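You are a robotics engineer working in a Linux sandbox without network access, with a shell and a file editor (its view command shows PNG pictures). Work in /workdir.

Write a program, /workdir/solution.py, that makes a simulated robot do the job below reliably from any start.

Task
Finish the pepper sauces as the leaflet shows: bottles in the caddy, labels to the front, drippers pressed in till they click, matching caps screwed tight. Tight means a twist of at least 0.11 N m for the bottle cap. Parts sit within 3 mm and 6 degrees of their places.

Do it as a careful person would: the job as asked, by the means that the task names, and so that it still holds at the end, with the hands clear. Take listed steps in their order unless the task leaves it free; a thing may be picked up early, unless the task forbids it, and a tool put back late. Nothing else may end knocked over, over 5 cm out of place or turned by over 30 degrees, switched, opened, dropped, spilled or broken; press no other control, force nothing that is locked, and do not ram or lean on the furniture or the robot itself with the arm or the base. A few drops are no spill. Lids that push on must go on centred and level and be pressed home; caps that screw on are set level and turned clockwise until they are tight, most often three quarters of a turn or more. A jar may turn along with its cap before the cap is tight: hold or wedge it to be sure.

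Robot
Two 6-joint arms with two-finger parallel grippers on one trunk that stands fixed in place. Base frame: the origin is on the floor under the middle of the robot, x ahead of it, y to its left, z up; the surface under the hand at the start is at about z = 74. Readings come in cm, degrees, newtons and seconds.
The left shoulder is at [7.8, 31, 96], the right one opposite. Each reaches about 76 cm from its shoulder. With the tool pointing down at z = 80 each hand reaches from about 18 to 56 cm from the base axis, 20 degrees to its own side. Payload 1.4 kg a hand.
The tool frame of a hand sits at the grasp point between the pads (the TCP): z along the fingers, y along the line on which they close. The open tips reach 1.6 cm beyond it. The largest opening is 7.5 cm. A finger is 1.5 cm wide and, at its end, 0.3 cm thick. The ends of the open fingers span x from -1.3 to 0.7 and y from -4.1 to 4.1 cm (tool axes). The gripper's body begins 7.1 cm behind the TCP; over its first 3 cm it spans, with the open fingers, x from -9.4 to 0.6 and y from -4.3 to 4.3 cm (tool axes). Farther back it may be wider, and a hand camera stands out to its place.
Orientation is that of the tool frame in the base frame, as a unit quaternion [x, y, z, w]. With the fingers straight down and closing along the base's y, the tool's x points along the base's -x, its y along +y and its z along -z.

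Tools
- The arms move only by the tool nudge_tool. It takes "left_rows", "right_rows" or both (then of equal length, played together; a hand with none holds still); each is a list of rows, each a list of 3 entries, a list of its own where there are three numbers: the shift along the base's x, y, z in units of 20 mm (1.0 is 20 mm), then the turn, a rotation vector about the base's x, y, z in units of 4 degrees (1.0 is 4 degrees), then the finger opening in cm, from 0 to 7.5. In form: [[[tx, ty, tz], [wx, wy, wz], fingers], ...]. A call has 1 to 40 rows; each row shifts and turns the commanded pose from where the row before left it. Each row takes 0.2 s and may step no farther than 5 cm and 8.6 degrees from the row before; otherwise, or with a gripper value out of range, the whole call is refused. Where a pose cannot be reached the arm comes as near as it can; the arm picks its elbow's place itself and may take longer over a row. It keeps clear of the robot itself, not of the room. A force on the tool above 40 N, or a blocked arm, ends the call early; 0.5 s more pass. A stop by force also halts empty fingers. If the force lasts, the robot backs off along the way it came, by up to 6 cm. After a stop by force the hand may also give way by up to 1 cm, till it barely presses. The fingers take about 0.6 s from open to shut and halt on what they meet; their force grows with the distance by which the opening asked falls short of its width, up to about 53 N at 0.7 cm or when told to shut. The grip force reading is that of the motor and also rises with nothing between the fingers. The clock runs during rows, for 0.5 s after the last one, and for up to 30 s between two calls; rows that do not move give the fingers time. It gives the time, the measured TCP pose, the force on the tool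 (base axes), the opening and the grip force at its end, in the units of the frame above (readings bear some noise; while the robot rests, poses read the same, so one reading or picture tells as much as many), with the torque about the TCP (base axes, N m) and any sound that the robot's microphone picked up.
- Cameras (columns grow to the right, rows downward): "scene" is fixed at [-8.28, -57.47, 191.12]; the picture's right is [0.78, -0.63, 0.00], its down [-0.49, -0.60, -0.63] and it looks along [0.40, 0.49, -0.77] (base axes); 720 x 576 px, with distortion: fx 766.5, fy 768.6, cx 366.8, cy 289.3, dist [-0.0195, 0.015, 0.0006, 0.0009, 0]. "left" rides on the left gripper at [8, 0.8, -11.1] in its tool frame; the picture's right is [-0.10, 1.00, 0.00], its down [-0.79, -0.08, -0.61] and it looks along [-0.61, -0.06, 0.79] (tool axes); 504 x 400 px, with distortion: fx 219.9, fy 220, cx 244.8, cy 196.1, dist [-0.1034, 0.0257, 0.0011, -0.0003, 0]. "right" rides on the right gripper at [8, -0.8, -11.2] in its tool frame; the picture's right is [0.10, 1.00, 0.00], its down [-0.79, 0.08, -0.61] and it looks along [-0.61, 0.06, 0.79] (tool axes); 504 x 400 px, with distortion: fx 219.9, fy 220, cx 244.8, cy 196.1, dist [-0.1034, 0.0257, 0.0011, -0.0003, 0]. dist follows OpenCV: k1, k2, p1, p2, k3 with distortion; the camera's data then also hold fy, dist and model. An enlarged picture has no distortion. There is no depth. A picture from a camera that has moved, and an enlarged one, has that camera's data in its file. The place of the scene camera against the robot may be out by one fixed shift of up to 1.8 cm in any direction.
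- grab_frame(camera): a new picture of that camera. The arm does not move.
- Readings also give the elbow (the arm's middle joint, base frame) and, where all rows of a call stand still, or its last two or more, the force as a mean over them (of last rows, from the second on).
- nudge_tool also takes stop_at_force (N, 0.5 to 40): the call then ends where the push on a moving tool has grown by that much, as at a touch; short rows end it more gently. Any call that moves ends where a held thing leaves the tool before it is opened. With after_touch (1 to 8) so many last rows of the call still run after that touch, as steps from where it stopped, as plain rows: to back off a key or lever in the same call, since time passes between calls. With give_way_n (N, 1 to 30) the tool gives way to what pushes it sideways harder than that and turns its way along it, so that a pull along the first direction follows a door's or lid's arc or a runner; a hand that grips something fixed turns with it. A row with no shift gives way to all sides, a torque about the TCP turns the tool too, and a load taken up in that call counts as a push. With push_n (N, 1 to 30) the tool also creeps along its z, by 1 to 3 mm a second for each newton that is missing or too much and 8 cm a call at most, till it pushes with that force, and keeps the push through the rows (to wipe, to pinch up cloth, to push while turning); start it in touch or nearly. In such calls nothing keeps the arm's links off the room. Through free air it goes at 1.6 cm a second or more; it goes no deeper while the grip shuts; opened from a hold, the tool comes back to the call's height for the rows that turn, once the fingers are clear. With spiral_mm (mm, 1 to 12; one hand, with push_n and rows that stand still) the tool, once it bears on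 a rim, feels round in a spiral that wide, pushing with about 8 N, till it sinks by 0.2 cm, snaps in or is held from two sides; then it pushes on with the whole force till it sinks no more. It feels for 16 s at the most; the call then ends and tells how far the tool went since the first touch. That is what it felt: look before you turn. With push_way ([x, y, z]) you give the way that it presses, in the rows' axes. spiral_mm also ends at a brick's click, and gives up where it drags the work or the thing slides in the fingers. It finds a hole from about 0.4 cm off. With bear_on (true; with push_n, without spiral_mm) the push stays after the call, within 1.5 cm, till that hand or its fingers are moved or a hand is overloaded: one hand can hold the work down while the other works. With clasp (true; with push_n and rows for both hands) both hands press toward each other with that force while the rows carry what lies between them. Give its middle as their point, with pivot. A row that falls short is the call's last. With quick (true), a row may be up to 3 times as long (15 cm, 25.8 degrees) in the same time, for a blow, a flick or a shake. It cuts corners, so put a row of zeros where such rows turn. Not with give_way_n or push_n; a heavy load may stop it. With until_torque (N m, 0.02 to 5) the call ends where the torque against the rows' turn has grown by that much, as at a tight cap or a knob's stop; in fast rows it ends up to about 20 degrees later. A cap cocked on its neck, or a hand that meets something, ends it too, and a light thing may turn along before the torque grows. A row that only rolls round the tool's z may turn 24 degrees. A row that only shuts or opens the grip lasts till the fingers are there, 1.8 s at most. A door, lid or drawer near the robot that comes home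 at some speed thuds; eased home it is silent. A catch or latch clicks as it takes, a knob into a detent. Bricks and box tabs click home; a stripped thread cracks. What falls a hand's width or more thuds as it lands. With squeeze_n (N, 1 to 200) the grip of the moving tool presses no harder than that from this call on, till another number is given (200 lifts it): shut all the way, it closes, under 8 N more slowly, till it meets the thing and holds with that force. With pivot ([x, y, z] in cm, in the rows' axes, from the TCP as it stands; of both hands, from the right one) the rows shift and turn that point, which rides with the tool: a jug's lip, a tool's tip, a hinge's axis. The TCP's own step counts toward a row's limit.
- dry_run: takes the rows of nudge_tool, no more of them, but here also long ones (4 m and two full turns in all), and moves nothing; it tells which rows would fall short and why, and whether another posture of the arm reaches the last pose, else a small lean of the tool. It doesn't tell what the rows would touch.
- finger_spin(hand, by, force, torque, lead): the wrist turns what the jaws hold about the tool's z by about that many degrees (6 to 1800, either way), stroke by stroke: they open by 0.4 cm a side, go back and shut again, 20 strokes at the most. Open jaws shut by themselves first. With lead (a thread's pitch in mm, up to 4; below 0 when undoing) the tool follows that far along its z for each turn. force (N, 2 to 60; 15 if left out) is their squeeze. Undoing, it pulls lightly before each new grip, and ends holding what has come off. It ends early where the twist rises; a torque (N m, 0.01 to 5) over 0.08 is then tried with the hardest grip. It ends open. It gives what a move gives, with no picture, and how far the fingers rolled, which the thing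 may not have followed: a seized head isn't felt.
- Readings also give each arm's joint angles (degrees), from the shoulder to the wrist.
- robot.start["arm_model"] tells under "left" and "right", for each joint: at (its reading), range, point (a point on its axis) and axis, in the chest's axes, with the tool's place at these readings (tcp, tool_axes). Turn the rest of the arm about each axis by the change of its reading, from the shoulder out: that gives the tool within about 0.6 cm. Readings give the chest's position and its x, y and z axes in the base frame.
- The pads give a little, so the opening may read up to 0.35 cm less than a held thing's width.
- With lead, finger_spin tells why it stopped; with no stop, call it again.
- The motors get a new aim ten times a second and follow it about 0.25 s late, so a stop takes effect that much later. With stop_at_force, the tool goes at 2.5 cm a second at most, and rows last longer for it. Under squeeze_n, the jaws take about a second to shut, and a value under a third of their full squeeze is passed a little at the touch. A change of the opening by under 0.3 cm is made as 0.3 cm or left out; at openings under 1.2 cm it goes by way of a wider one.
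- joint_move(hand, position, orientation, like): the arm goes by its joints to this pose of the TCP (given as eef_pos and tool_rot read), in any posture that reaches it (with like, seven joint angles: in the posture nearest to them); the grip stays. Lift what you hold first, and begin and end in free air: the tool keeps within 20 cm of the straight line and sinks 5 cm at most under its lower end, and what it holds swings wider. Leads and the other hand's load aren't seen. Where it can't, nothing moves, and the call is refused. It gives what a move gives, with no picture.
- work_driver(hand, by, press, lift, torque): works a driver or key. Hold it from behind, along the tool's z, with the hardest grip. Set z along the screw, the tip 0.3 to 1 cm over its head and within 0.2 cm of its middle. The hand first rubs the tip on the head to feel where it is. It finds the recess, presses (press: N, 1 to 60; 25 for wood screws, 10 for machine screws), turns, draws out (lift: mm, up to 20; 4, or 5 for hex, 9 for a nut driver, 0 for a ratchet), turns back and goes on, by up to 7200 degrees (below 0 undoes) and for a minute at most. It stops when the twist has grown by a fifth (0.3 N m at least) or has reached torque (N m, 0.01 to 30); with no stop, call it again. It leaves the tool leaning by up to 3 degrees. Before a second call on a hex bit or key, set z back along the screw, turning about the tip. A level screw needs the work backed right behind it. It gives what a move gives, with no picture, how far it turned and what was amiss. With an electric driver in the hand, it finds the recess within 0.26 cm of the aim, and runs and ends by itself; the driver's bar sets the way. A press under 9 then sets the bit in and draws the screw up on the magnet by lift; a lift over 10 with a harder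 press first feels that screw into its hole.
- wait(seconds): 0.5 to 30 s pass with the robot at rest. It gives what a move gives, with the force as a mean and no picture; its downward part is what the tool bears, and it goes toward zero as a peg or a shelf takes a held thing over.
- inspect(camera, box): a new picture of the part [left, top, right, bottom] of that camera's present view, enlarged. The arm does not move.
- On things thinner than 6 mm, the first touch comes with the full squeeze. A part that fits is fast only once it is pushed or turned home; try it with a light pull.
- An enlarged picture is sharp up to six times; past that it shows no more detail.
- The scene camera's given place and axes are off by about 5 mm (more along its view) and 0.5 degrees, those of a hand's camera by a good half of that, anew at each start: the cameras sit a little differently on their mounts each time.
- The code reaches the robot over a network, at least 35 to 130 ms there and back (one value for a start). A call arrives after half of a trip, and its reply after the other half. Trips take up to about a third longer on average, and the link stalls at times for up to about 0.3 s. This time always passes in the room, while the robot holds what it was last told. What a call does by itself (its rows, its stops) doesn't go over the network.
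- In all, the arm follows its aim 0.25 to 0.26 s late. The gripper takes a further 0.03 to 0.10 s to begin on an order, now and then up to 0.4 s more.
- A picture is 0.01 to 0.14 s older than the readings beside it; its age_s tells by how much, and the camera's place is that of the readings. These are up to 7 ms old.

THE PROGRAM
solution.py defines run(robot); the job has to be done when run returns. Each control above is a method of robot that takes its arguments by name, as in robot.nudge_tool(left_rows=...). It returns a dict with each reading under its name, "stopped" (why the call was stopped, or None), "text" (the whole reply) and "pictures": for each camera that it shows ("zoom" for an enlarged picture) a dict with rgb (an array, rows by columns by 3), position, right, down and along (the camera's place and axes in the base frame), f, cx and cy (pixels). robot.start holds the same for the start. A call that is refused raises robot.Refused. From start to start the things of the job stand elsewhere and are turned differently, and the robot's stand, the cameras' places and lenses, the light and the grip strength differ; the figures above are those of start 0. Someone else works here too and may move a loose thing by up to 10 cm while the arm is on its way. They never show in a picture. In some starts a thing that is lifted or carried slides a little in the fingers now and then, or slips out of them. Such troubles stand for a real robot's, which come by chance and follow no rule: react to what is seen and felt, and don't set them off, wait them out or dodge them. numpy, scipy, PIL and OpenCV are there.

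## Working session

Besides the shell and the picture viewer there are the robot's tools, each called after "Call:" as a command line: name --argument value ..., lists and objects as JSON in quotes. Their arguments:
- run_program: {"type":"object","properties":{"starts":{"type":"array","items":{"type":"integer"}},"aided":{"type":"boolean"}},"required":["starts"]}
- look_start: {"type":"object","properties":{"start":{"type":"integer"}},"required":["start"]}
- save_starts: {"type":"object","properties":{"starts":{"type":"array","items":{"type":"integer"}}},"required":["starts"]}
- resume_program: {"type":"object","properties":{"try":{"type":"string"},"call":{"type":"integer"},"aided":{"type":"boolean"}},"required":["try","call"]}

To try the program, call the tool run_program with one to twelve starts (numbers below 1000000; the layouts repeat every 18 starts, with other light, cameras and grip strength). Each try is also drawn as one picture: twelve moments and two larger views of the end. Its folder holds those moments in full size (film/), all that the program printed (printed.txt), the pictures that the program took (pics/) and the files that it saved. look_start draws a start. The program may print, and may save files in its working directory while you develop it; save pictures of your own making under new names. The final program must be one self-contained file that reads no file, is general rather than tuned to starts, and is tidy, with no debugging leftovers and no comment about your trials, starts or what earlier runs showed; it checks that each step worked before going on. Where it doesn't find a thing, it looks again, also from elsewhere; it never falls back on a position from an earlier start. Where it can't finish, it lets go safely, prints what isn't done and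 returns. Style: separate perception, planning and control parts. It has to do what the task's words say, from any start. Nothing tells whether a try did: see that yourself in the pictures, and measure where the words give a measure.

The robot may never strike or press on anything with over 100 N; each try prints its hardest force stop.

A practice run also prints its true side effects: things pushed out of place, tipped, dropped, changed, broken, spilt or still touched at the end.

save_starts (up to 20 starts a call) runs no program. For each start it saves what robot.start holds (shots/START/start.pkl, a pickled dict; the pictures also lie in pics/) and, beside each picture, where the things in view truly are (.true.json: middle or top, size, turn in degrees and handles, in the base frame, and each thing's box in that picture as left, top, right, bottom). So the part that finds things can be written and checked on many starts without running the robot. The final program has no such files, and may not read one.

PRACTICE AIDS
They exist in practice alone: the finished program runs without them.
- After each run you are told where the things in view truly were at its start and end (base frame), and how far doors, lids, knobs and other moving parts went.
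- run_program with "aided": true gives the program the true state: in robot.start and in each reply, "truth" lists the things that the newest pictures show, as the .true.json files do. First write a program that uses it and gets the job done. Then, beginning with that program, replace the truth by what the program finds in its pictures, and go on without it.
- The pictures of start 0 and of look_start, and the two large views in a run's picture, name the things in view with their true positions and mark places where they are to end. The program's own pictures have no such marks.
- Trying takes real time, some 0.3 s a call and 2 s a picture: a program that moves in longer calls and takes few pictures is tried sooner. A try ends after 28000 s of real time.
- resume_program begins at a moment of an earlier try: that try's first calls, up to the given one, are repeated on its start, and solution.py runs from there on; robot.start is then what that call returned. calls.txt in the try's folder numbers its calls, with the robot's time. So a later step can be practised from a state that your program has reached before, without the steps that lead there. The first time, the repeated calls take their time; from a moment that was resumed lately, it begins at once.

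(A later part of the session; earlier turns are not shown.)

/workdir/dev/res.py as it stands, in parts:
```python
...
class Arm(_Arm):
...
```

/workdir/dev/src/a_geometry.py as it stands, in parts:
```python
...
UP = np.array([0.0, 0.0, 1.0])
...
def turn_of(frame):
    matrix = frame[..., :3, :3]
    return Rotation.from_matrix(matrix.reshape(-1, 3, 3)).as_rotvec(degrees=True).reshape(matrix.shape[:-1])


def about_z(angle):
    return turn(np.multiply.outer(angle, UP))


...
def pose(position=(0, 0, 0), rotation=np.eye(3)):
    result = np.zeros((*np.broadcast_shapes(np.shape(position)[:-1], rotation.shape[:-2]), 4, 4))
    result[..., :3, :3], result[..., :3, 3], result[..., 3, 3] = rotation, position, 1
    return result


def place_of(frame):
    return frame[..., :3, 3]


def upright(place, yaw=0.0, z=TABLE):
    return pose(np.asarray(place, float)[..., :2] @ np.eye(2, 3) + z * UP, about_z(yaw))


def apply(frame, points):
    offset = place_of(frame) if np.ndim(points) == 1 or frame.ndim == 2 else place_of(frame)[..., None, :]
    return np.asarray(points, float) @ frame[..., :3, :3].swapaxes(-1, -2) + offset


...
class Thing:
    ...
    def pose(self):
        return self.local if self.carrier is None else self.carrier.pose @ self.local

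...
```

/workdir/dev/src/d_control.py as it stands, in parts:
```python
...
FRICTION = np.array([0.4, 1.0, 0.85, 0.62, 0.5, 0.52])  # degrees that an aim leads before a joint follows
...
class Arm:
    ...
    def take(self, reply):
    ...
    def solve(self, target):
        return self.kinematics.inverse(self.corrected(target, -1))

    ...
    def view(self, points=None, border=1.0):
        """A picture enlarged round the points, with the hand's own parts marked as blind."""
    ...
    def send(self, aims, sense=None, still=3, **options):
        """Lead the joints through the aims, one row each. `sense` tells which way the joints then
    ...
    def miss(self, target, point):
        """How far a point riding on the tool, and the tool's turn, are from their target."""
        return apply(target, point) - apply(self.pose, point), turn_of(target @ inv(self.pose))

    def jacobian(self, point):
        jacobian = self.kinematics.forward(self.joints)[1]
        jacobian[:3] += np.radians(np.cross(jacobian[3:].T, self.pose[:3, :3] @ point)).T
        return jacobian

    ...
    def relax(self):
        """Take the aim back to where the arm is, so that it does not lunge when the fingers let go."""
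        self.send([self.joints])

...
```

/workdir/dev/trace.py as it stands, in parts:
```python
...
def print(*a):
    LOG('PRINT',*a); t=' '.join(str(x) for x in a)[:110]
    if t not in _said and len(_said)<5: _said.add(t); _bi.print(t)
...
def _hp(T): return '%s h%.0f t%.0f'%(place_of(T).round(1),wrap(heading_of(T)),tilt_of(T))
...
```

```bash
cd /workdir/dev; cat src/b_scene.py src/c_planning.py; cat trace.py res.py build.sh
```

```text
def seeds(view, thing, known):
    """Places at which the picture shows a large enough patch of the thing's colour with table round it,
    and none of the known things."""
    mask, wood = np.uint8(view.mask(thing.colour) & (view.blind == 0)), view.mask("wood")
    for other in known:
        if other.colour == thing.colour:
            mask[cv2.dilate(view.silhouette(other.shape, other.pose), np.ones((5, 5))) > 0] = 0
    mask = cv2.morphologyEx(cv2.morphologyEx(mask, cv2.MORPH_OPEN, np.ones((2, 2))), cv2.MORPH_CLOSE, np.ones((5, 5)))
    count, labels, stats, middles = cv2.connectedComponentsWithStats(mask)
    found = []
    for label in range(1, count):
        frame, area = upright(view.on_level(middles[label], TABLE + thing.shape.middle[2])), stats[label, cv2.CC_STAT_AREA]
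        if area > 15 and 15 < frame[0, 3] < 80 and abs(frame[1, 3]) < 65:
            share = area / max(view.silhouette(thing.shape, frame, glass=0).sum(), 1)
            near, far = (cv2.dilate(np.uint8(labels == label), np.ones((size, size))) for size in (5, 13))
            if 0.2 < share < 3 and wood[far > near].mean() > 0.25:
                found.append((abs(np.log(share / 0.8)), frame))
    return [frame for _, frame in sorted(found, key=lambda seed: seed[0])[:3]]


def share_of(view, mask, points, others=()):
    """The share of the points that lie on the mask, of those in plain sight, and the share in plain sight."""
    values, seen = view.lookup(mask, points)[0], view.in_sight(points, others)
    return values[seen].sum() / max(seen.sum(), 1), seen.mean()


def coverage(view, thing, frame, others):
    """How well a thing's colour fills its outline, but for labels and the like, and keeps within it; at most 1."""
    inside, mask = view.silhouette(thing.shape, frame, glass=0), view.mask(thing.colour)
    distance = norm(apply(frame, thing.shape.middle) - view.eye)
    band = np.ones((2 * int(0.8 * view.f / max(distance, 8)) + 1,) * 2)
    around = (cv2.dilate(inside, band) > inside) & (view.blind == 0)
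    for other in others:
        around &= view.silhouette(*other) == 0
    shown = (inside > 0) & ~view.hidden(thing.shape, frame, others)
    if shown.sum() < 0.2 * inside.sum() + 20:
        return 0.0
    return min(mask[shown].mean() / (0.7 if thing.period else 0.9), 1) - mask[around].sum() / (around.sum() + 1)


class Scene:
    """Where the parts are, as last seen."""

    def __init__(self):
        self.caddy, self.rest = Thing("caddy", CADDY, "brown", 180), Thing("dripper rest", REST, "brown", 180)
        self.bottles = {colour: Thing(colour + " bottle", BOTTLE, colour, 90) for colour in COLOURS}
        self.caps = {colour: Thing(colour + " cap", CAP, colour) for colour in COLOURS}
        self.drippers = [Thing("dripper", DRIPPER, "white") for _ in COLOURS]
        self.things = [self.caddy, *self.bottles.values(), self.rest, *self.drippers, *self.caps.values()]
        for slot, dripper in enumerate(self.drippers, -1):
            dripper.sit(self.rest, pose([slot * REST_PITCH, 0, REST_TOP]))
        self.near_edge = 60.0

    def loose(self):
        return [thing for thing in self.things if thing.known and thing.carrier is None]

    def missing(self):
        return [thing for thing in self.things if thing.local is None]

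    def riders(self, carrier):
        return [thing for thing in self.things if thing.carrier is carrier]

    def pocket(self, colour):
        """Where a bottle belongs in the caddy's frame, with its label toward the caddy's strip."""
        place = pose([(COLOURS.index(colour) - 1) * POCKET_PITCH, 0, POCKET_FLOOR])
        return self.caddy.front @ place @ inv(self.bottles[colour].front)

    def around(self, thing, frame):
        """The shapes and poses of what may hide a thing that stands at `frame`."""
        nearby = [(other.shape, other.pose) for other in self.things
                  if other is not thing and other.known and not other.rides_on(thing)]
        riding = [(rider.shape, frame @ rider.local) for rider in self.riders(thing)]
        riding += [(top.shape, frame @ rider.local @ top.local) for rider in self.riders(thing) for top in self.riders(rider)]
        return riding + [(shape, at) for shape, at in nearby if apart(at, frame) < shape.radius + thing.shape.radius + 14]

    def gap(self, shape, frame, ignore=()):
        """How far a shape at each of some upright poses stays from the loose things."""
        points = np.vstack([apply(other.pose, other.shape.cloud) for other in self.loose() if other not in ignore])
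        out = np.abs(apply(inv(frame), points)[..., :2]) - shape.foot[:, :2].max(0)
        return norm(np.maximum(out, 0), axis=-1).min(-1)

    def examine(self, view, thing, guess, radius, yaws, lean):
        """The best fit of an upright thing near a guess, for a camera whose lean is in doubt by `lean`.
        Its `score` tells how well its colour fills its outline."""
        shape, mask = thing.shape, view.mask(thing.colour)
        shift = max(1.0, np.radians(lean) * norm(place_of(guess) - view.eye))
        slack = np.array([shift, shift, shift, lean + 1.5, lean + 1.5, 6 if thing.period else 0.1])

        def fitted(frame, outline=None):
            fit = fit_edges(view, shape, frame, slack, self.around(thing, frame), outline)
            fit.score = coverage(view, thing, fit.frame, self.around(thing, fit.frame))
            return fit

        trials = [match_mask(view, shape, guess @ spun(yaw), mask, radius, self.around(thing, guess)) for yaw in yaws]
        fits = [fitted(frame, mask) for frame, score in sorted(trials, key=lambda trial: -trial[1])[:3] if score > 0.1]
        best = max(fits, key=Fit.merit, default=Fit(guess))
        start = levelled(best.frame if radius > 2 else guess, shape.middle)
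        for yaw in (0, -10, 10, -20, 20)[:5 if shape is BOTTLE else 1]:
            if best.score > 0.4 and (best.share < 0.86 or yaw == 0):
                frame = match_edges(view, shape, start @ spun(yaw), 1.0, 1.0, self.around(thing, start))
                best = max(best, fitted(frame), key=Fit.merit)
        if shape is CADDY and best.score > 0.4:
            others = self.around(thing, best.frame)
            for frame in (match_edges(view, shape, best.frame, 2.5, 2.5, others), match_pockets(view, best.frame, others)):
                best = max(best, fitted(frame), key=Fit.merit)
        return best

    def track_held(self, view, thing, hand):
        """The best fit of a held thing, which may have slid between the pads and pivoted about them."""
        others = [other for other in self.around(thing, thing.pose) if other[0] is not REST]
        best = Fit(thing.pose)
        for radius, pivot in itertools.product((0.9, 2.5), (0, 4, -4, 9, -9, 15, -15)):
            if best.share > (0.88 if radius < 1 else 0.6):
                break
            start = hand @ pose(rotation=turn([0, pivot, 0])) @ thing.local
            guess = match_edges(view, thing.shape, start, radius, radius / 2, others)
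            fit = fit_edges(view, thing.shape, guess, np.array([0.4, 0.12, 0.4, 1, 3, 1]), others, axes=hand)
            if fit.share > best.share + 0.04:
                best = fit
        return best

    def track_standing(self, view, thing):
        """The best fit of a thing that stands close before the hand. Of a bottle with a dripper in it
        little shows but faint glass, so that is kept to the height that its pocket gives it."""
        others = [other for other in self.around(thing, thing.pose) if other[0] is not REST]
        if not any(rider.shape is DRIPPER for rider in self.riders(thing)):
            guess = match_edges(view, thing.shape, thing.pose, 0.9, 0.5, others)
            return fit_edges(view, thing.shape, guess, np.array([0.3, 0.3, 0.3, 0.5, 0.5, 1]), others)
        others = [other for other in others if other[0] is not DRIPPER or apart(other[1], thing.pose) > 2]
        guess = match_edges(view, PLUGGED, thing.pose, 0.9, 0.25, others)
        neck, level = (apply(frame, BOTTLE_TOP * UP) for frame in (guess, thing.carrier.pose @ thing.seat))
        guess = shifted(guess, view.on_level(view.project(neck), level[2]) - neck)
        return fit_edges(view, PLUGGED, guess, np.array([0.3, 0.3, 0.03, 0.5, 0.5, 1]), others)

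    def stands_free(self, view, thing, frame):
        """Whether the table shows round the foot of a thing, as it does not round a drawing or a part of another."""
        ring = thing.shape.foot * (1 + 1.2 / np.abs(thing.shape.foot).max(0).clip(0.1))
        wood, seen = share_of(view, view.mask("wood"), apply(frame, ring), [(thing.shape, frame), *self.around(thing, frame)])
        middle = apply(frame, thing.shape.middle)
        inside = [other.shape.solids[0].depth(apply(inv(other.pose), middle) * [1, 1, 0] + UP) > -1
                  for other in self.loose() if other is not thing]
        return wood > 0.45 and seen > 0.1 and not any(inside)

    def face_points(self, thing, side):
        """Where a bottle's label or the caddy's strip would be if this side were its front, and the way it faces."""
        patch = grid(np.linspace(-10, 10, 30), [-4], [1.8, 2.5, 3.2]) if thing is self.caddy else grid(
            np.linspace(-1.1, 1.1, 7), [-2], np.linspace(4.3, 7.2, 9))
        frame = thing.pose @ spun(side * thing.period)
        return apply(frame, patch), -frame[:3, 1]

    def read_faces(self, view, thing):
        """Add what a picture shows of a bottle's label or of the caddy's strip."""
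        others = self.around(thing, thing.pose)
        for side in range(len(thing.faces)):
            points, normal = self.face_points(thing, side)
            toward = view.eye - points.mean(0)
            if normal @ toward > 0.2 * norm(toward):
                paper, seen = share_of(view, view.mask("paper"), points, others)
                plain = share_of(view, view.mask(thing.colour), points, others)[0]
                thing.faces[side] += (seen > 0.4) * seen * (int(paper > 0.4) - int(paper < 0.15 and plain > 0.4))


# ======================================================================================
# Planning: what the arms can reach, and ways that keep clear of things
# ======================================================================================

JOINTS = [0, 1, 3, 4, 5, 6]     # the arm model lists a seventh joint, which is fixed
SPILL = 30.0                    # how far an open bottle may lean


class Kinematics:
    """One arm's joints, built from the robot's own model."""

    def __init__(self, model, chest):
        self.rest = np.array(model["at"])[JOINTS]
        self.low, self.high = np.array(model["range"])[JOINTS].T
        self.points = apply(chest, np.array(model["point"])[JOINTS])
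        axes = np.array(model["axis"])[JOINTS] @ chest[:3, :3].T
        self.axes = axes / norm(axes, axis=1, keepdims=True)
        self.tool = chest @ pose(model["tcp"], Rotation.from_matrix(np.array(model["tool_axes"]).T).as_matrix())
        self.shoulder = self.points[0]

    def forward(self, joints):
        """The tool's pose, its shift and turn per degree of each joint, and the joints' places."""
        spins = turn(self.axes * (joints - self.rest)[..., None])
        links = pose(self.points - (spins @ self.points[..., None])[..., 0], spins)
        for k in range(1, 6):
            links[..., k, :, :] = links[..., k - 1, :, :] @ links[..., k, :, :]
        axes, points = ((links[..., :3, :3] @ own[..., None])[..., 0] for own in (self.axes, self.points))
        points, tool = points + place_of(links), links[..., -1, :, :] @ self.tool
        shifts = np.radians(np.cross(axes, place_of(tool)[..., None, :] - points))
        return tool, np.concatenate([shifts, axes], -1).swapaxes(-1, -2), points

    def radial(self, point):
        return bearing(point - self.shoulder)

    def distance(self, point):
        return norm((point - self.shoulder)[..., :2], axis=-1)

    def twist(self, tool):
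        """The hand's heading, counted from the way out from the shoulder."""
        return wrap(heading_of(tool) - self.radial(place_of(tool)))

    def inverse(self, target, joints=None):
        """Joints for poses; they are not numbers where a pose is out of reach."""
        if joints is None:
            joints = np.tile(self.rest, (*target.shape[:-2], 1))
            joints[..., 0] += self.axes[0, 2] * (self.radial(place_of(target)) - self.radial(place_of(self.tool)))
            joints[..., 5] += self.axes[5, 2] * (self.twist(target) - self.twist(self.tool))
        scale = np.array([1, 1, 1, 0.35, 0.35, 0.35])
        for _ in range(20):
            tool, jacobian, _ = self.forward(joints)
            error = scale * np.concatenate([place_of(target - tool), turn_of(target @ inv(tool))], -1)
            found = norm(error, axis=-1, keepdims=True) < 0.003
            if found.all():
                break
            back = jacobian.swapaxes(-1, -2) * scale
            step = np.linalg.solve(back @ back.swapaxes(-1, -2) + 1e-4 * np.eye(6), back @ error[..., None])[..., 0]
            joints = np.clip(joints + step * 25 / np.maximum(np.abs(step).max(-1, keepdims=True), 25), self.low, self.high)
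        return np.where(found, joints, np.nan)

    def margin(self, joints):
        """Degrees left to the nearest joint limit; a nearly straight elbow counts as one."""
        room = np.minimum(joints - self.low - [0, 0, 12, 0, 0, 0], self.high - joints).min(-1)
        return np.nan_to_num(room, nan=-90.0)

    def straight(self, start, target, step=2.5):
        """Poses along a straight way with gentle ends. The heading turns the way round that the wrist allows."""
        swing = self.twist(target) - self.twist(start) + wrap(self.radial(place_of(target)) - self.radial(place_of(start)))
        shift, lean = place_of(target - start), turn_of(about_z(-swing) @ target[:3, :3] @ start[:3, :3].T)
        count = int(1.4 * max(norm(shift) / step, np.hypot(swing, norm(lean)) / 7.0)) + 1
        share = np.arange(1, count + 1) / count
        share -= 0.4 * np.sin(2 * np.pi * share) / (2 * np.pi)
        return pose(place_of(start) + np.outer(share, shift),
                    about_z(swing * share) @ turn(np.outer(share, lean)) @ start[:3, :3])


def box(low, high, frame=np.eye(4)):
    return inv(frame @ pose(np.add(low, high) / 2)), np.subtract(high, low) / 2


class Space:
    """The room that an arm has: between the parts, the robot, the parked other arm and the unsurveyed surroundings."""

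    def __init__(self, scene, arms):
        self.scene, self.arms = scene, arms
        self.fixed = [box((-99, -47, 0), (15, 47, 85))]
        self.fixed += [box(arm.kinematics.shoulder + [-6, -6, -20], arm.kinematics.shoulder + [6, 6, 9]) for arm in arms]
        self.bounds, self.taken = [], np.zeros((0, 3))

    def fence(self):
        """Keep the arms to the stretch of table that the parts take up: beyond it stand the leaflets and other things."""
        scene, self.bounds = self.scene, []
        corners = apply(scene.caddy.pose, CADDY.foot) - [1.5, 0, 0]
        self.taken = np.vstack([self.taken, corners, *(place_of(thing.pose) for thing in scene.loose())])
        for low, high, gap, lean in ((0, 99, 7.0, 20.0), (-99, 15, 4.3, 8.0)):
            own = self.taken[(self.taken[:, 1] > low - 2) & (self.taken[:, 1] < high + 2)]
            foot = pose((own[:, 0].max(initial=40) + gap, 0, TABLE), turn([0, lean, 0]))
            self.bounds.append(box((0, low, 0), (40, high, 27), foot))
        self.bounds.append(box((15, max(self.taken[:, 1].max() + 14, 44), 0), (99, 199, 110)))
        self.bounds.append(box((15, -199, 0), (99, min(self.taken[:, 1].min() - 11, -39), 110)))

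    def clearance(self, arm, joints, opening, load=None, ignore=()):
        """The least gap to anything, for each of some postures. The fingers may come close to the table."""
        boxes = self.fixed + self.bounds
        for thing in self.scene.things:
            if thing.known and thing not in ignore and thing.base is not load:
                boxes += [box(loft.rings.min((0, 1)), loft.rings.max((0, 1)), thing.pose) for loft in thing.shape.solids]
        tools, balls = arm.balls(joints)
        cloud = apply(tools, hand_shape(round(opening, 1)).cloud)
        gaps = np.minimum(cloud[..., 2].min(1) + 2, (balls[..., 2] - balls[..., 3]).min(1)) - TABLE
        if load is not None:
            cloud = np.concatenate([cloud, apply(tools @ load.local, load.shape.cloud)], 1)
            gaps = np.minimum(gaps, SPILL - tilt_of(tools @ load.local) if load.shape is BOTTLE else np.inf)
        points = np.concatenate([balls[..., :3], cloud], 1).astype(np.float32)
        radii = np.r_[balls[0, :, 3], np.zeros(cloud.shape[1])]
        for frame, half in boxes:
            out = np.abs(apply(frame, points)) - half
            gaps = np.minimum(gaps, (norm(np.maximum(out, 0), axis=-1) + np.minimum(out.max(-1), 0) - radii).min(1))
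        other = self.arms[arm is self.arms[0]]
        theirs = other.balls(other.solve(other.parking))[1]
        between = norm(balls[:, :, None, :3] - theirs[:, :3], axis=-1) - balls[:, :, None, 3] - theirs[:, 3]
        return np.minimum(gaps, between.min((1, 2)) - 2)

    def cost(self, arm, tools, opening, load=None, ignore=()):
        """How awkward each of some hand poses is; infinite where it is out of reach or blocked."""
        flat = tools.reshape(-1, 4, 4)
        joints, cost = arm.solve(flat), np.full(len(flat), np.inf)
        margin = arm.kinematics.margin(joints)
        good = margin > 2
        if good.any():
            gaps = self.clearance(arm, joints[good], opening, load, ignore)
            cramped = np.maximum(2.0 - gaps, 0) ** 2 + 4 * np.maximum(1 - margin[good] / 15, 0) ** 2
            cost[good] = np.where(gaps > 0.25, cramped, np.inf)
        return cost.reshape(tools.shape[:-2])

    @staticmethod
    def detours(kinematics, start, target):
        """Poses along ways from one pose to another: straight, then going up and in toward the shoulder more and more."""
        ends = np.array([start, target])
        reach = kinematics.distance(place_of(ends))[:, None]
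        yield kinematics.straight(start, target)
        for rise, pull in sorted(grid([0, 4, 8, 12, 17], [0, 4, 9, 15]).tolist(), key=sum):
            inward = (kinematics.shoulder - place_of(ends)) * [1, 1, 0] / reach * np.clip(reach - 30, 0, pull)
            stops = start, *shifted(ends, inward + np.outer(ends[:, 2, 3].max() + rise - ends[:, 2, 3], UP)), target
            yield np.concatenate([kinematics.straight(a, b) for a, b in zip(stops, stops[1:])])

    @staticmethod
    def escapes(kinematics, start, goal, gaps):
        """Ways by the joints alone that leave both ends farther and farther, each time to where there is most room."""
        steps = np.random.default_rng(0).normal(0, (4, 7, 9, 9, 6, 6), (120, 6))
        out, back = [start], [goal]
        for _ in range(5):
            for leg in (out, back):
                ways = np.linspace(leg[-1], np.clip(leg[-1] + steps, kinematics.low + 3, kinematics.high - 3), 5)[1:]
                room = gaps(ways.reshape(-1, 6)).reshape(4, -1)
                leg += list(ways[:, np.argmax(3 * np.minimum(room.min(0), 2) + np.minimum(room[-1], 10))])
            between = np.linspace(out[-1], back[-1], int(np.abs(out[-1] - back[-1]).max() / 3.5) + 2)
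            yield np.vstack([out, between, back[::-1]])

    def way(self, arm, target):
        """Joints along a clear way to a pose; or None."""
        gaps = functools.partial(self.clearance, arm, opening=arm.width if arm.load else max(arm.width, arm.opening), load=arm.load)
        goal, best = arm.solve(target), (-np.inf, None)
        if np.isnan(goal).any():
            return None
        wanted = min(3.0, gaps(np.array([arm.joints, goal])).min() - 0.15)
        enough = min(wanted - 0.5, 0.8)
        for paths, bar in ((map(arm.solve, self.detours(arm.kinematics, arm.pose, target)), wanted),
                           (self.escapes(arm.kinematics, arm.joints, goal, gaps), enough)):
            while best[0] < bar and (path := next(paths, None)) is not None:
                if not np.isnan(path).any():
                    best = max(best, (gaps(path).min(), path), key=lambda choice: choice[0])
        return best[1] if best[0] >= enough else None


# ---- development tracing (not part of the final program) ----
import time as _time; _t0=_time.time()
import pickle as _pk, collections as _co, traceback as _tb, builtins as _bi
from PIL import Image as _Im
np.set_printoptions(precision=2,suppress=True,linewidth=200)
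_log=open('log.txt','w'); _S=dict(n=0,calls=0,clock=0,job=None,text='',truth={},force=None); _ring=_co.deque(maxlen=10)
def LOG(*a): _bi.print('[%d %.0f]'%(_S['calls'],_time.time()-_t0),*a,file=_log,flush=True)
_said=set()
def print(*a):
    LOG('PRINT',*a); t=' '.join(str(x) for x in a)[:110]
    if t not in _said and len(_said)<5: _said.add(t); _bi.print(t)
def _draw(view,shape,frame,others,name):
    im=view.rgb.copy()
    im[cv2.morphologyEx(view.blind,cv2.MORPH_GRADIENT,np.ones((2,2),np.uint8))>0]=(90,90,255)
    for p in view.project(apply(frame,visible_edges(view,shape,frame,others)[0])): cv2.circle(im,(int(round(p[0])),int(round(p[1]))),0,(0,255,255),-1)
    cv2.putText(im,name,(4,14),0,0.5,(255,255,255),1); return im
def _dump():
    while _ring:
        n,view,shape,guess,fit,others,wood,vf=_ring.popleft(); view.frame=vf
        nm=[k for k,v in globals().items() if v is shape]
        _Im.fromarray(_draw(view,shape,fit.frame,others,'%d sh%.2f'%(n,fit.share))).save('v%04d.jpg'%n,quality=90)
        _pk.dump(dict(rgb=cv2.imencode('.png',view.rgb)[1],f=view.f,centre=view.centre,frame=view.frame,blind=cv2.imencode('.png',view.blind)[1],wood=wood,T=fit.frame,guess=guess,shape=nm,others=[([k for k,v in globals().items() if v is s],f) for s,f in others]),open('k%04d.pkl'%n,'wb'))
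_last={}
_fe=fit_edges
def fit_edges(view,shape,guess,slack,others=(),*a,**k):
    f=_fe(view,shape,guess,slack,others,*a,**k); _last.update(view=view,shape=shape,guess=guess,fit=f,others=others); return f
def _note(arm,view,shape,guess,fit,others):
    _S['n']+=1; _ring.append((_S['n'],view,shape,guess,fit,others,arm.wood if arm else None,view.frame))
    if ALL: _dump()
ALL=False
_ex=Scene.examine
def _examine(self,view,thing,guess,*a):
    f=_ex(self,view,thing,guess,*a); arm=min(_S['job'].arms,key=lambda a:norm(place_of(a.pose@a.mount)-view.eye))
    _note(arm,view,thing.shape,guess,f,self.around(thing,f.frame))
    LOG('  v%d examine'%_S['n'],arm.side[0],thing.name,'r%.1f sc %.2f sh %.2f n %d'%(a[0],f.score,f.share,f.count),'at',place_of(f.frame),'moved',place_of(f.frame-guess),'yaw %.1f tilt %.1f'%(yaw_of(f.frame),tilt_of(f.frame)),'err',arm.error.round(1))
    return f
Scene.examine=_examine
_cu=Crew.close_up
for _n in ('track_held','track_standing'):
    def _mk(f):
        def g(*a): r=f(*a); _last['fit']=r; return r
        return g
    setattr(Scene,_n,_mk(getattr(Scene,_n)))
def _close(self,arm,thing,*a,**k):
    g=thing.pose; ok=_cu(self,arm,thing,*a,**k); f=_last['fit']; _note(arm,_last['view'],_last['shape'],g,f,_last['others'])
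    held=thing.carrier is arm
    LOG('  v%d close'%_S['n'],thing.name,'held' if held else '',ok,'sh %.2f n %d'%(f.share,f.count),'moved',place_of(f.frame-g),'turn',turn_of(f.frame@inv(g)).round(1),'tilt %.1f'%tilt_of(f.frame),'local',place_of(thing.local))
    return ok
Crew.close_up=_close
_tk=Arm.take
def _take(self,reply):
    _tk(self,reply); _S['clock']=reply['clock']; _S['force']=np.array(reply[self.side+'_force'])
    ex=[l[:140] for l in reply['text'].split('\n') if 'heard' in l]
    if reply['stopped'] or ex: LOG('    reply',(reply['stopped'] or '')[:70],ex,'force',_S['force'],'width',self.width)
Arm.take=_take
def _wrap(cls,name,show=lambda self,r,*a,**k:'',before=False):
    f=getattr(cls,name)
    def g(self,*a,**k):
        if before: LOG(name,*[getattr(x,'name',getattr(x,'side',x if isinstance(x,str) else '')) for x in a])
        r=f(self,*a,**k); s=show(self,r,*a,**k)
        if s: LOG('   ',name,s)
        return r
    setattr(cls,name,g)
def _hp(T): return '%s h%.0f t%.0f'%(place_of(T).round(1),wrap(heading_of(T)),tilt_of(T))
for _n in 'survey put_caddy_back set_bottle set_dripper set_cap tighten pick put_down slide read_front visit find_again align finish'.split(): _wrap(Job,_n,before=True)
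_wrap(Crew,'travel',lambda s,r,arm,T:arm.side[0]+' '+_hp(T)+' miss %s'%arm.miss(T,np.zeros(3))[0])
_wrap(Arm,'settle',lambda s,r,T,point=(0,0,0),**k:'' if r else 'missed %s %s'%s.miss(T,np.array(point,float)))
_wrap(Arm,'grip',lambda s,r,*a:'%s -> %.2f at %s'%(a,r,_hp(s.pose)))
_wrap(Arm,'sweep',lambda s,r,T,*a,**k:'%d %s miss %s %s F %s'%(r[0][-1],' '.join('%.0f'%(100*t) for t in r[1]),*s.miss(T[r[0][-1]],np.zeros(3)),_S['force']))
_wrap(Job,'tighten',lambda s,r,c:'TURNED %.0f'%c.turned)
_wrap(Planner,'shove',lambda s,r,A,T,tol,ig:tol!=0.45 and 'from %s %.0f goal %s %.0f '%(place_of(s.scene.caddy.pose),yaw_of(s.scene.caddy.pose),place_of(T),yaw_of(T))+(r and '%s %s by %s %.0f'%(r[0].side,_hp(s.scene.caddy.pose@r[2]),place_of(r[3][-1]),yaw_of(r[3][-1])) or 'none'))
_wrap(Arm,'lower',lambda s,r,*a,**k:'%s force %s'%(place_of(s.pose),_S['force']))
_wrap(Arm,'calibrate',lambda s,r:'%s %s %s'%(s.side,r,place_of(s.mount-s.given_mount)))
_wrap(Scene,'read_faces',lambda s,r,v,t:str(t.faces))
_wrap(Job,'see_neck',lambda s,r,*a:str(r-[0,0,BOTTLE_TOP]))
_wrap(Job,'survey',lambda s,r:'edge %.1f'%s.scene.near_edge)
_wrap(Planner,'grasp',lambda s,r,t,*a:r and '%.1f %s %s'%(r[0],r[1].side,_hp(t.pose@r[2])))
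_wrap(Planner,'stroke',lambda s,r,t:r and '%s t%.0f %.0f %.0f'%(r[0].side,r[1],r[2][0],r[2][-1]))
_wrap(Planner,'slide_grip',lambda s,r,T:'to %s %.0f strain %.1f '%(place_of(T),yaw_of(T),s.strain(T))+(r and '%s %s'%(r[0].side,_hp(s.scene.caddy.pose@r[2])) or 'none'))
_rec=Job.recover
def _recover(self,t): LOG('RECOVER',t,''.join(_tb.format_list(_tb.extract_tb(t.__traceback__)[1:])).count('\n') and [f.name+':%d'%f.lineno for f in _tb.extract_tb(t.__traceback__) if f.name!='g']); _dump(); return _rec(self,t)
Job.recover=_recover
_ji=Job.__init__
def _init(self,robot):
    _S['job']=self
    class P:
        start=robot.start; Refused=robot.Refused
        def __getattr__(_,n):
            def call(**k):
                _S['calls']+=1; return getattr(robot,n)(**k)
            return call
    _ji(self,P())
Job.__init__=_init
_run=run
def run(robot):
    try: _run(robot)
    except Exception:
        LOG(_tb.format_exc()); _dump(); raise
    finally: _bi.print('wall %.0f cpu %.0f fits %d'%(_time.time()-_t0,_time.process_time(),_S['n']))

_Arm=Arm
class Arm(_Arm):
    def __init__(self,robot,side):
        if 'arm_model' not in robot.start or side not in robot.start.get('pictures',{}):
            now=dict(robot.start)
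            s0=_pk.load(open('/workdir/shots/16/start.pkl','rb'))
            robot.start=s0; _Arm.__init__(self,robot,side); self.take(robot.wait(seconds=.5)); self.lead=np.zeros(6)
        else: _Arm.__init__(self,robot,side)
        self.take(robot.wait(seconds=.5)); self.lead=np.zeros(6)
#!/bin/bash
cd /workdir/dev
if [ "$1" = final ]; then cat src/*.py > ../solution.py; else cat src/*.py trace.py "$@" > ../solution.py; fi
python3 -m py_compile ../solution.py && wc -l ../solution.py
```

```bash
cd /workdir/dev; cat > exp_press.py <<'EOF'

def run(robot):
    side = 'right'
    arm = Arm(robot, side); arm.opening = 0.0
    K = np.radians([80,80,80,20,10,10.])
    def rd(tag):
        r = robot.wait(seconds=0.6); arm.take(r)
        w = np.r_[r[side+'_force'], r[side+'_torque']]
        J = arm.jacobian(np.zeros(3)).copy()
        J[:3] *= 0.01*180/np.pi
        tau = J.T @ w
        _bi.print(tag, 'F', w, 'lead', arm.lead, 'tau', tau, 'p', place_of(arm.pose)-place_of(P0), 'rot', turn_of(arm.pose@inv(P0)), 'w', arm.width, arm.snapped)
        return tau
    P0 = arm.pose
    _bi.print(_hp(P0), arm.joints)
    rd('start')
    q0 = arm.joints.copy()
    base = np.zeros(6)
    for F in (3,6,9,12,15,18,21,24,27,30):
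        J = arm.jacobian(np.array([0,0,1.2]))
        tau = J[2]*0.01*180/np.pi * -F
        arm.send([q0 + tau/K], still=2)
        rd('F%d'%F)
        if arm.snapped: break
    arm.view()
EOF
./build.sh res.py exp_press.py; grep -n "" ../runs/027_start118/calls.txt | sed -n 280,292p | cut -c1-150
```

```text
2085 ../solution.py
280:280 418.6 s nudge_tool
281:281 420.1 s nudge_tool
282:282 421.7 s nudge_tool
283:283 423.2 s nudge_tool
284:284 424.8 s nudge_tool
285:285 426.3 s nudge_tool
286:286 426.4 s inspect
287:287 430.7 s nudge_tool
288:288 435.9 s nudge_tool
289:289 442.9 s nudge_tool
290:290 453.1 s nudge_tool
291:291 454.6 s nudge_tool
292:292 456.4 s nudge_tool
```

Call:
resume_program --try "027_start118" --call 286 --aided true

```text
start 118: the program ran to its end; ended at 444 s after 16 calls; force stops 0; side effects: ps green bottle is still touched; ps dripper is still touched; picture: runs/028_start118/film.png
truly, at the start (base frame, cm): sauce caddy middle [38.6, 0.4, 76.0], turned -122.0 degrees; pepper sauce bottle middle [48.6, 16.8, 79.9], turned -62.0 degrees; pepper sauce bottle middle [41.7, 32.3, 79.9], turned -3.0 degrees; pepper sauce bottle middle [38.0, 19.3, 79.9], turned -22.0 degrees; dripper middle [33.6, -19.1, 76.0], turned -119.0 degrees; bottle cap middle [46.5, -32.9, 75.7], turned 74.0 degrees; dripper middle [31.2, -23.5, 76.0], turned -119.0 degrees; bottle cap middle [45.5, -21.2, 75.7], turned -55.0 degrees; dripper middle [28.7, -27.9, 76.0], turned -119.0 degrees; bottle cap middle [57.0, -24.6, 75.7], turned -92.0 degrees; dripper rest middle [31.2, -23.5, 74.8], turned -119.0 degrees; measuring cup middle [30.0, -61.0, 93.6], turned -90.0 degrees; rice jar middle [41.5, -63.0, 99.2], turned -80.0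 degrees; lid middle [41.5, -63.0, 107.7], turned -80.0 degrees
truly, at the end (base frame, cm): sauce caddy middle [38.6, 0.4, 76.0], turned -122.0 degrees; pepper sauce bottle middle [42.6, 6.7, 80.9], turned -121.0 degrees; pepper sauce bottle middle [38.6, 0.3, 80.9], turned -121.0 degrees; pepper sauce bottle middle [34.6, -6.0, 80.9], turned -122.0 degrees; dripper middle [33.9, -18.9, 76.0], turned -119.0 degrees; bottle cap middle [46.5, -32.9, 75.7], turned 74.0 degrees; dripper middle [42.7, 6.7, 87.3], turned -136.0 degrees; bottle cap middle [45.5, -21.2, 75.7], turned -55.0 degrees; dripper middle [34.6, -6.0, 87.3], turned -140.0 degrees; bottle cap middle [57.0, -24.6, 75.7], turned -92.0 degrees; leaflet middle [67.4, 28.7, 87.3], turned -83.0 degrees; dripper rest middle [31.6, -23.3, 74.8], turned -119.0 degrees; leaflet middle [71.6, -22.0, 87.3], turned 90.0 degrees
truly, parts that move: rice cooker heat dial turns from 210 (shut) to 0 (open) degrees: 210 at the start, 210 to 210 on the way, 210 at the end
[42.7  6.6 88.8] h47 t20 [44.28 50.67 52.78 56.34 87.59 -1.72]
start F [-3.1  -3.    1.2   0.06 -0.04 -0.01] lead [-0.01 -0.02  0.04 -0.02 -0.   -0.01] tau [ 0.02 -0.36  0.61  0.92 -0.03  0.02] p [0.   0.01 0.  ] rot [-0.  0. -0.] w 1.86 False
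F3 F [-4.7  -4.5   4.2   0.01 -0.01 -0.02] lead [ 0.08  0.97  0.7   0.3   0.05 -0.04] tau [ 0.04 -1.63  0.31  1.38 -0.04  0.04] p [ 0.04 -0.07 -0.07] rot [-0.13  0.07 -0.11] w 1.86 False
F6 F [-4.1  -4.1   6.7  -0.02 -0.03 -0.01] lead [-0.05  1.77  1.74  0.37 -0.05 -0.04] tau [-0.02 -2.92 -0.58  1.12  0.01  0.01] p [ 0.   -0.03 -0.13] rot [-0.4   0.07 -0.03] w 1.86 False
F9 F [-1.7  -0.5  12.3  -0.06  0.03 -0.02] lead [ 0.01  2.53  2.82  0.44  0.22 -0.03] tau [ 0.42 -5.95 -3.15 -0.05 -0.18  0.07] p [ 0.01 -0.01 -0.2 ] rot [-0.39  0.33  0.  ] w 1.86 False
F12 F [-0.8  -2.   14.   -0.06  0.05  0.03] lead [-0.04  3.57  3.46  0.76  0.22 -0.13] tau [-0.41 -6.75 -3.53  0.    0.07 -0.05] p [-0.01 -0.01 -0.23] rot [-0.5   0.3  -0.06] w 1.86 False
F15 F [-1.7  -0.7  17.7  -0.03  0.   -0.02] lead [-0.06  4.41  4.37  0.95  0.22 -0.15] tau [ 0.34 -8.67 -4.72 -0.25 -0.17  0.07] p [ 0.   -0.01 -0.31] rot [-0.65  0.36 -0.07] w 1.86 False
F18 F [-1.2  -0.8  22.4  -0.03 -0.01 -0.02] lead [-0.01  4.87  5.8   0.63  0.37 -0.12] tau [  0.12 -11.03  -6.12  -0.47  -0.12   0.05] p [ 0.   -0.04 -0.48] rot [-0.93  0.73 -0.05] w 1.82 True
```

```bash
cd /workdir/dev; sed -i "s/side = 'right'/side = 'left'/" exp_press.py; ./build.sh res.py exp_press.py; sed -n 420,426p ../runs/027_start113/calls.txt; awk -F'[][ ]' '$2>=300 && $2<=350' ../runs/027_start115/log.txt | cut -c1-260
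```

```text
2085 ../solution.py
420 741.3 s nudge_tool
421 743.0 s nudge_tool
422 744.7 s nudge_tool
423 744.8 s inspect
424 748.9 s nudge_tool
425 754.1 s nudge_tool
426 760.3 s nudge_tool
[300 525]     travel l [51.4 31.6 92.5] h-33 t30 miss [-0.18 -0.39 -0.11]
[301 526]   v131 examine l yellow bottle r3.0 sc 0.94 sh 0.85 n 152 at [57.52 26.68 73.87] moved [-0.21 -0.92  0.22] yaw 73.3 tilt 0.9 err [-0.4 -2.7  0.1 -0.1  0.1  1. ]
[301 526]     read_faces [ 0.  0. -2. -1.]
[301 526] visit yellow bottle  
[302 528]     travel l [53.7 26.9 94.3] h-4 t15 miss [-0.07  0.28 -0.16]
[303 529]   v132 examine l yellow bottle r3.0 sc 0.94 sh 0.90 n 182 at [57.33 27.1  74.01] moved [-0.24  0.46  0.08] yaw 74.0 tilt 0.5 err [-0.6 -2.8  0.1 -0.1  0.2  1. ]
[303 529]     read_faces [ 0.  0. -3. -1.]
[303 529] visit yellow bottle  
[304 531]     travel l [49.9 27.4 92.9] h-3 t30 miss [ 0.18 -0.23  0.39]
[305 532]   v133 examine l yellow bottle r3.0 sc 0.97 sh 0.77 n 142 at [57.67 27.41 73.97] moved [ 0.32  0.44 -0.04] yaw 79.4 tilt 1.2 err [-0.8 -2.8  0.2 -0.1  0.2  1. ]
[306 534]   v134 examine l yellow bottle r0.6 sc 0.97 sh 0.80 n 202 at [57.47 27.23 74.27] moved [-0.2  -0.18  0.31] yaw 75.3 tilt 0.9 err [-0.8 -2.8  0.2 -0.1  0.2  1. ]
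[306 534]     read_faces [ 0.  0. -4. -1.]
[306 534] visit yellow bottle  
[307 537]     travel l [53.2 20.9 93. ] h57 t30 miss [-0.04  0.16 -0.2 ]
[308 538]   v135 examine l yellow bottle r3.0 sc 1.00 sh 0.88 n 158 at [57.01 27.66 74.3 ] moved [-0.32  0.43  0.16] yaw 71.9 tilt 0.5 err [-0.8 -2.5  0.2 -0.1  0.1  0.9]
[308 538]     read_faces [ 0.  0. -4. -2.]
[308 538] visit yellow bottle  
[309 541]     travel l [53.8 29.7 94.6] h-33 t15 miss [-0.17 -0.23 -0.2 ]
[310 542]   v136 examine l yellow bottle r3.0 sc 0.94 sh 0.93 n 176 at [57.34 26.79 74.  ] moved [ 0.27 -0.77 -0.21] yaw 73.2 tilt 0.2 err [-0.9 -2.6  0.2 -0.   0.1  0.8]
[310 542]     read_faces [ 0.  0. -5. -2.]
[310 542] PRINT Starting over: the front of the yellow bottle cannot be made out
[310 542] RECOVER the front of the yellow bottle cannot be made out ['attempt:1907', 'set_bottle:1746', 'fetch:1675', 'read_front:1563']
[312 543] set_bottle yellow
[312 543] read_front yellow bottle
[312 543] visit yellow bottle  
[313 546]     travel l [50.6 23.5 92.9] h26 t30 miss [0.19 0.12 0.56]
[314 546]   v137 examine l yellow bottle r3.0 sc 0.99 sh 0.89 n 155 at [57.58 27.52 73.59] moved [ 0.3   0.67 -0.41] yaw 74.4 tilt 1.5 err [-0.9 -2.5  0.2 -0.1  0.2  0.8]
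[314 547]     read_faces [ 0.  0. -1. -1.]
[314 547] visit yellow bottle  
[315 549]     travel l [51.4 31.6 92.6] h-33 t30 miss [-0.12 -0.34 -0.38]
[316 550]   v138 examine l yellow bottle r3.0 sc 0.94 sh 0.86 n 154 at [57.49 26.62 73.92] moved [-0.25 -0.92  0.17] yaw 72.7 tilt 0.4 err [-0.6 -2.8  0.1 -0.1  0.1  0.9]
[316 550]     read_faces [ 0.  0. -2. -1.]
[316 550] visit yellow bottle  
[317 552]     travel l [53.6 26.9 94.3] h-4 t15 miss [-0.1   0.39 -0.19]
[318 554]   v139 examine l yellow bottle r3.0 sc 0.94 sh 0.83 n 167 at [57.44 27.09 73.9 ] moved [-0.07  0.45 -0.05] yaw 75.5 tilt 0.7 err [-0.7 -2.8  0.1 -0.1  0.2  0.9]
[318 554]     read_faces [ 0.  0. -3. -1.]
[318 554] visit yellow bottle  
[319 555]     travel l [50.  27.4 92.8] h-3 t30 miss [ 0.26 -0.25  0.4 ]
[320 557]   v140 examine l yellow bottle r3.0 sc 0.98 sh 0.82 n 151 at [57.69 27.18 73.94] moved [0.24 0.25 0.01] yaw 73.7 tilt 0.4 err [-1.  -2.8  0.1 -0.1  0.2  1. ]
[320 557]     read_faces [ 0.  0. -4. -1.]
[320 557] visit yellow bottle  
[321 559]     travel l [53.6 20.9 92.9] h57 t30 miss [-0.12  0.04 -0.33]
[322 561]   v141 examine l yellow bottle r3.0 sc 1.00 sh 0.86 n 155 at [57.1  27.57 74.32] moved [-0.62  0.43  0.36] yaw 72.4 tilt 0.1 err [-1.  -2.9  0.1 -0.1  0.1  1. ]
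[322 561]     read_faces [ 0.  0. -4. -2.]
[322 561] visit yellow bottle  
[323 564]     travel l [ 45.2  28.1 100.9] h-3 t30 miss [-0.19 -0.3   0.05]
[324 565]   v142 examine l yellow bottle r3.0 sc 0.93 sh 0.75 n 135 at [57.82 26.89 73.78] moved [ 0.65 -0.64 -0.45] yaw 75.3 tilt 0.6 err [-1.1 -2.9  0.1 -0.1  0.1  0.9]
[325 567]   v143 examine l yellow bottle r0.6 sc 0.94 sh 0.74 n 187 at [57.53 26.93 74.17] moved [-0.28  0.04  0.39] yaw 76.3 tilt 1.2 err [-1.1 -2.9  0.1 -0.1  0.1  0.9]
[326 568]   v144 examine l yellow bottle r11.0 sc 0.93 sh 0.91 n 89 at [58.19 26.91 73.28] moved [ 1.03 -0.63 -0.95] yaw 75.6 tilt 0.6 err [-1.1 -2.9  0.1 -0.1  0.1  0.9]
[327 570]   v145 examine l yellow bottle r0.6 sc 0.94 sh 0.78 n 196 at [57.81 26.9  73.79] moved [-0.38 -0.01  0.51] yaw 74.5 tilt 0.6 err [-1.1 -2.9  0.1 -0.1  0.1  0.9]
[327 570]     read_faces [ 0.  0. -5. -2.]
[327 570] PRINT Starting over: the front of the yellow bottle cannot be made out
[327 570] RECOVER the front of the yellow bottle cannot be made out ['attempt:1907', 'set_bottle:1746', 'fetch:1675', 'read_front:1563']
[329 572] put_caddy_back
[329 572]     shove from [39.18  0.18 74.03] 60 goal [49.13 -4.71 74.03] 23 left [34.6  2.8 77.3] h-30 t41 by [  1.22 -10.73   0.  ] -38
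[330 575]     travel l [32.5  4.1 83.1] h-30 t41 miss [ 0.32 -0.14  0.37]
[331 577]   v146 examine l caddy r3.0 sc 0.96 sh 0.90 n 247 at [39.4  -0.08 74.37] moved [ 0.22 -0.26  0.34] yaw 59.4 tilt 0.9 err [-0.8 -2.9  0.2 -0.1  0.1  1. ]
[331 577]     read_faces [ 0.  -9.9]
[333 581]     reply stopped in row 7 (left hand): the force on the tool passed its limit a [] force [ 1.  -0.2 -0.1] width 6.98
[333 581] PRINT Starting over: the left arm was stopped: stopped in row 7 (left hand): the force on the tool passed its limit at 40 N (the readings are from after the stop); the commanded pose is now the measured one
[333 581] RECOVER the left arm was stopped: stopped in row 7 (left hand): the force on the tool passed its limit at 40 N (the readings are from after the stop); the commanded pose is now the measured one ['attempt:1907', 'put_caddy_back:1735', 'escort:1711', '
[336 583] put_caddy_back
[336 583]     shove from [39.95  1.02 73.13] 50 goal [49.13 -4.71 74.03] 23 left [35.9  4.4 76.4] h-40 t41 by [  2.17 -10.68   0.  ] -28
[337 584]     travel l [34.   6.  82.2] h-40 t41 miss [ 0.24 -0.07  0.02]
[338 586]   v147 examine l caddy r3.0 sc 0.96 sh 0.91 n 233 at [40.49 -0.57 74.11] moved [ 0.54 -1.59  0.98] yaw 55.0 tilt 0.6 err [-0.8 -2.5  0.2 -0.1  0.2  0.8]
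[338 586]     read_faces [  0.  -10.9]
[340 589]     reply stopped in row 8 (left hand): the force on the tool passed its limit a [] force [ 2.5 -0.8 -1. ] width 6.98
[340 589] PRINT Starting over: the left arm was stopped: stopped in row 8 (left hand): the force on the tool passed its limit at 40 N (the readings are from after the stop); the commanded pose is now the measured one
[340 589] RECOVER the left arm was stopped: stopped in row 8 (left hand): the force on the tool passed its limit at 40 N (the readings are from after the stop); the commanded pose is now the measured one ['attempt:1907', 'put_caddy_back:1735', 'escort:1711', '
[343 592] put_caddy_back
[343 592]     shove from [41.57  0.36 72.87] 47 goal [49.13 -4.71 74.03] 23 left [37.7  4.  76.2] h-43 t41 by [ 1.85 -8.72  0.  ] -27
[344 593]     travel l [35.9  5.7 82. ] h-43 t41 miss [ 0.44 -0.16  0.08]
[345 594]   v148 examine l caddy r3.0 sc 0.97 sh 0.93 n 236 at [41.88 -1.16 74.05] moved [ 0.31 -1.52  1.17] yaw 48.6 tilt 0.6 err [-0.7 -2.3  0.2 -0.2  0.4  0.7]
[345 594]     read_faces [  0.  -11.9]
[347 599]     reply stopped in row 10 (left hand): the force on the tool passed its limit  [] force [ 1.1  0.1 -1.2] width 6.98
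[347 599] PRINT Starting over: the left arm was stopped: stopped in row 10 (left hand): the force on the tool passed its limit at 40 N (the readings are from after the stop); the commanded pose is now the measured one
[347 599] RECOVER the left arm was stopped: stopped in row 10 (left hand): the force on the tool passed its limit at 40 N (the readings are from after the stop); the commanded pose is now the measured one ['attempt:1907', 'put_caddy_back:1735', 'escort:1711', 
[350 602] put_caddy_back
[350 602]     shove from [44.84 -0.81 72.78] 35 goal [49.13 -4.71 74.03] 23 left [41.8  3.5 76.1] h-55 t41 by [ 1.01 -5.9   0.  ] -15
```

Call:
resume_program --try "027_start113" --call 423 --aided true

```text
start 113: the program ran to its end; ended at 761 s after 14 calls; force stops 0; side effects: ps green bottle is still touched; ps dripper is still touched; picture: runs/029_start113/film.png
truly, at the start (base frame, cm): sauce caddy middle [54.4, -4.7, 76.0], turned -117.0 degrees; pepper sauce bottle middle [56.8, 16.8, 79.9], turned -69.0 degrees; pepper sauce bottle middle [52.1, 27.3, 79.9], turned 18.0 degrees; pepper sauce bottle middle [48.9, 12.3, 79.9], turned 169.0 degrees; dripper middle [34.8, -14.9, 76.0], turned -94.0 degrees; bottle cap middle [44.4, -30.1, 75.7], turned -98.0 degrees; dripper middle [34.5, -19.9, 76.0], turned -94.0 degrees; bottle cap middle [62.0, -22.2, 75.7], turned -60.0 degrees; dripper middle [34.2, -24.9, 76.0], turned -94.0 degrees; bottle cap middle [56.2, -27.0, 75.7], turned 62.0 degrees; dripper rest middle [34.5, -19.9, 74.8], turned -94.0 degrees
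truly, at the end (base frame, cm): sauce caddy middle [44.2, -7.6, 76.0], turned -77.0 degrees; pepper sauce bottle middle [42.6, -0.3, 80.9], turned -76.0 degrees; pepper sauce bottle middle [44.2, -7.6, 80.9], turned -77.0 degrees; pepper sauce bottle middle [45.9, -14.9, 80.9], turned -78.0 degrees; dripper middle [42.6, -0.3, 87.3], turned -31.0 degrees; bottle cap middle [44.4, -30.1, 75.7], turned -98.0 degrees; dripper middle [44.2, -7.6, 87.3], turned 117.0 degrees; bottle cap middle [62.0, -22.2, 75.7], turned -60.0 degrees; dripper middle [45.9, -14.9, 87.3], turned 131.0 degrees; bottle cap middle [56.2, -27.0, 75.7], turned 62.0 degrees; dripper rest middle [34.5, -20.0, 74.8], turned -94.0 degrees; measuring cup middle [40.0, -66.0, 93.6], turned -90.0 degrees; leaflet middle [78.0, 18.4, 87.3], turned -86.0 degrees
[42.3 -1.3 89.2] h-33 t18 [40.11 41.82 67.03 53.3  90.39  7.86]
start F [-0.4   0.1   2.2   0.05  0.03  0.  ] lead [ 0.01 -0.02  0.03 -0.01  0.    0.01] tau [ 0.09 -0.93 -0.47  0.07 -0.02  0.  ] p [0.01 0.   0.  ] rot [-0. -0. -0.] w 1.83 False
F3 F [-1.4   1.5   4.5   0.04  0.08  0.02] lead [-0.04  0.87  0.65  0.25  0.01 -0.06] tau [-0.13 -1.84 -0.65  0.44  0.    0.01] p [-0.02  0.   -0.09] rot [0.14 0.08 0.01] w 1.83 False
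F6 F [-1.2   0.3   9.    0.04  0.04 -0.02] lead [-0.2   1.74  1.25  0.72  0.15 -0.14] tau [ 0.29 -4.   -2.19  0.04 -0.14  0.01] p [-0.08 -0.15 -0.18] rot [ 0.05  0.1  -0.12] w 1.83 False
F9 F [-1.9   1.5  10.8   0.07  0.    0.02] lead [-0.07  2.7   1.79  1.04  0.33 -0.06] tau [ 0.03 -4.75 -2.36  0.29 -0.01  0.01] p [-0.05 -0.06 -0.25] rot [ 0.08  0.21 -0.12] w 1.83 False
F12 F [-3.2   2.2  12.6   0.06  0.03  0.01] lead [-0.11  3.47  2.58  1.23  0.35 -0.11] tau [ 0.19 -5.45 -2.46  0.61 -0.1   0.02] p [-0.05 -0.08 -0.35] rot [ 0.22  0.29 -0.11] w 1.83 False
F15 F [-1.4   1.4  16.4   0.12 -0.02  0.01] lead [-0.09  3.98  3.69  1.1   0.45 -0.15] tau [-0.08 -7.33 -4.    0.06  0.05 -0.02] p [-0.04 -0.08 -0.51] rot [ 0.43  0.6  -0.09] w 1.84 True
```

```bash
cd /workdir/dev; cat > exp_push.py <<'EOF'

def run(robot):
    side = 'left'
    arm = Arm(robot, side); arm.opening = 7.0
    K = np.radians([80,80,80,20,10,10.])
    C = upright([39.4,-0.08],59.4)
    held = inv(arm.pose) @ C
    step = pose(about_z(270+(-24))[:,0], about_z(-3.5))
    step2 = pose(about_z(270+24)[:,0], about_z(-3.5))
    for s in (step, step2): _bi.print(place_of(np.linalg.matrix_power(s,11)))
    s = min((step,step2), key=lambda s: norm(place_of(np.linalg.matrix_power(s,11))-[1.22,-10.73,0]))
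    last = arm.joints
    for k in range(1,13):
        T = C @ np.linalg.matrix_power(s,k) @ inv(held)
        q = arm.solve(T)
        d = place_of(T - C @ np.linalg.matrix_power(s,k-1) @ inv(held)); d/=norm(d)
        J = arm.jacobian(np.array([0,0,1.6]))[:3]*0.01*180/np.pi
        F = (4*d + 1.0*UP)*min(k/2,1)
        aim = q + FRICTION*np.sign(q-last)*(np.abs(q-last)>0.15) + J.T@F/K
        last = q
        ok = arm.send([aim], still=2, stop_at_force=20)
        _bi.print(k, ok, 'F', _S['force'], 'miss', *arm.miss(T,np.array([0,0,1.6])), 'tip z', apply(arm.pose,[0,0,1.6])[2].round(2))
        if not ok or norm(_S['force'])>22: break
    arm.relax()
    arm.view()
EOF
./build.sh res.py exp_push.py
```

```text
2085 ../solution.py
```

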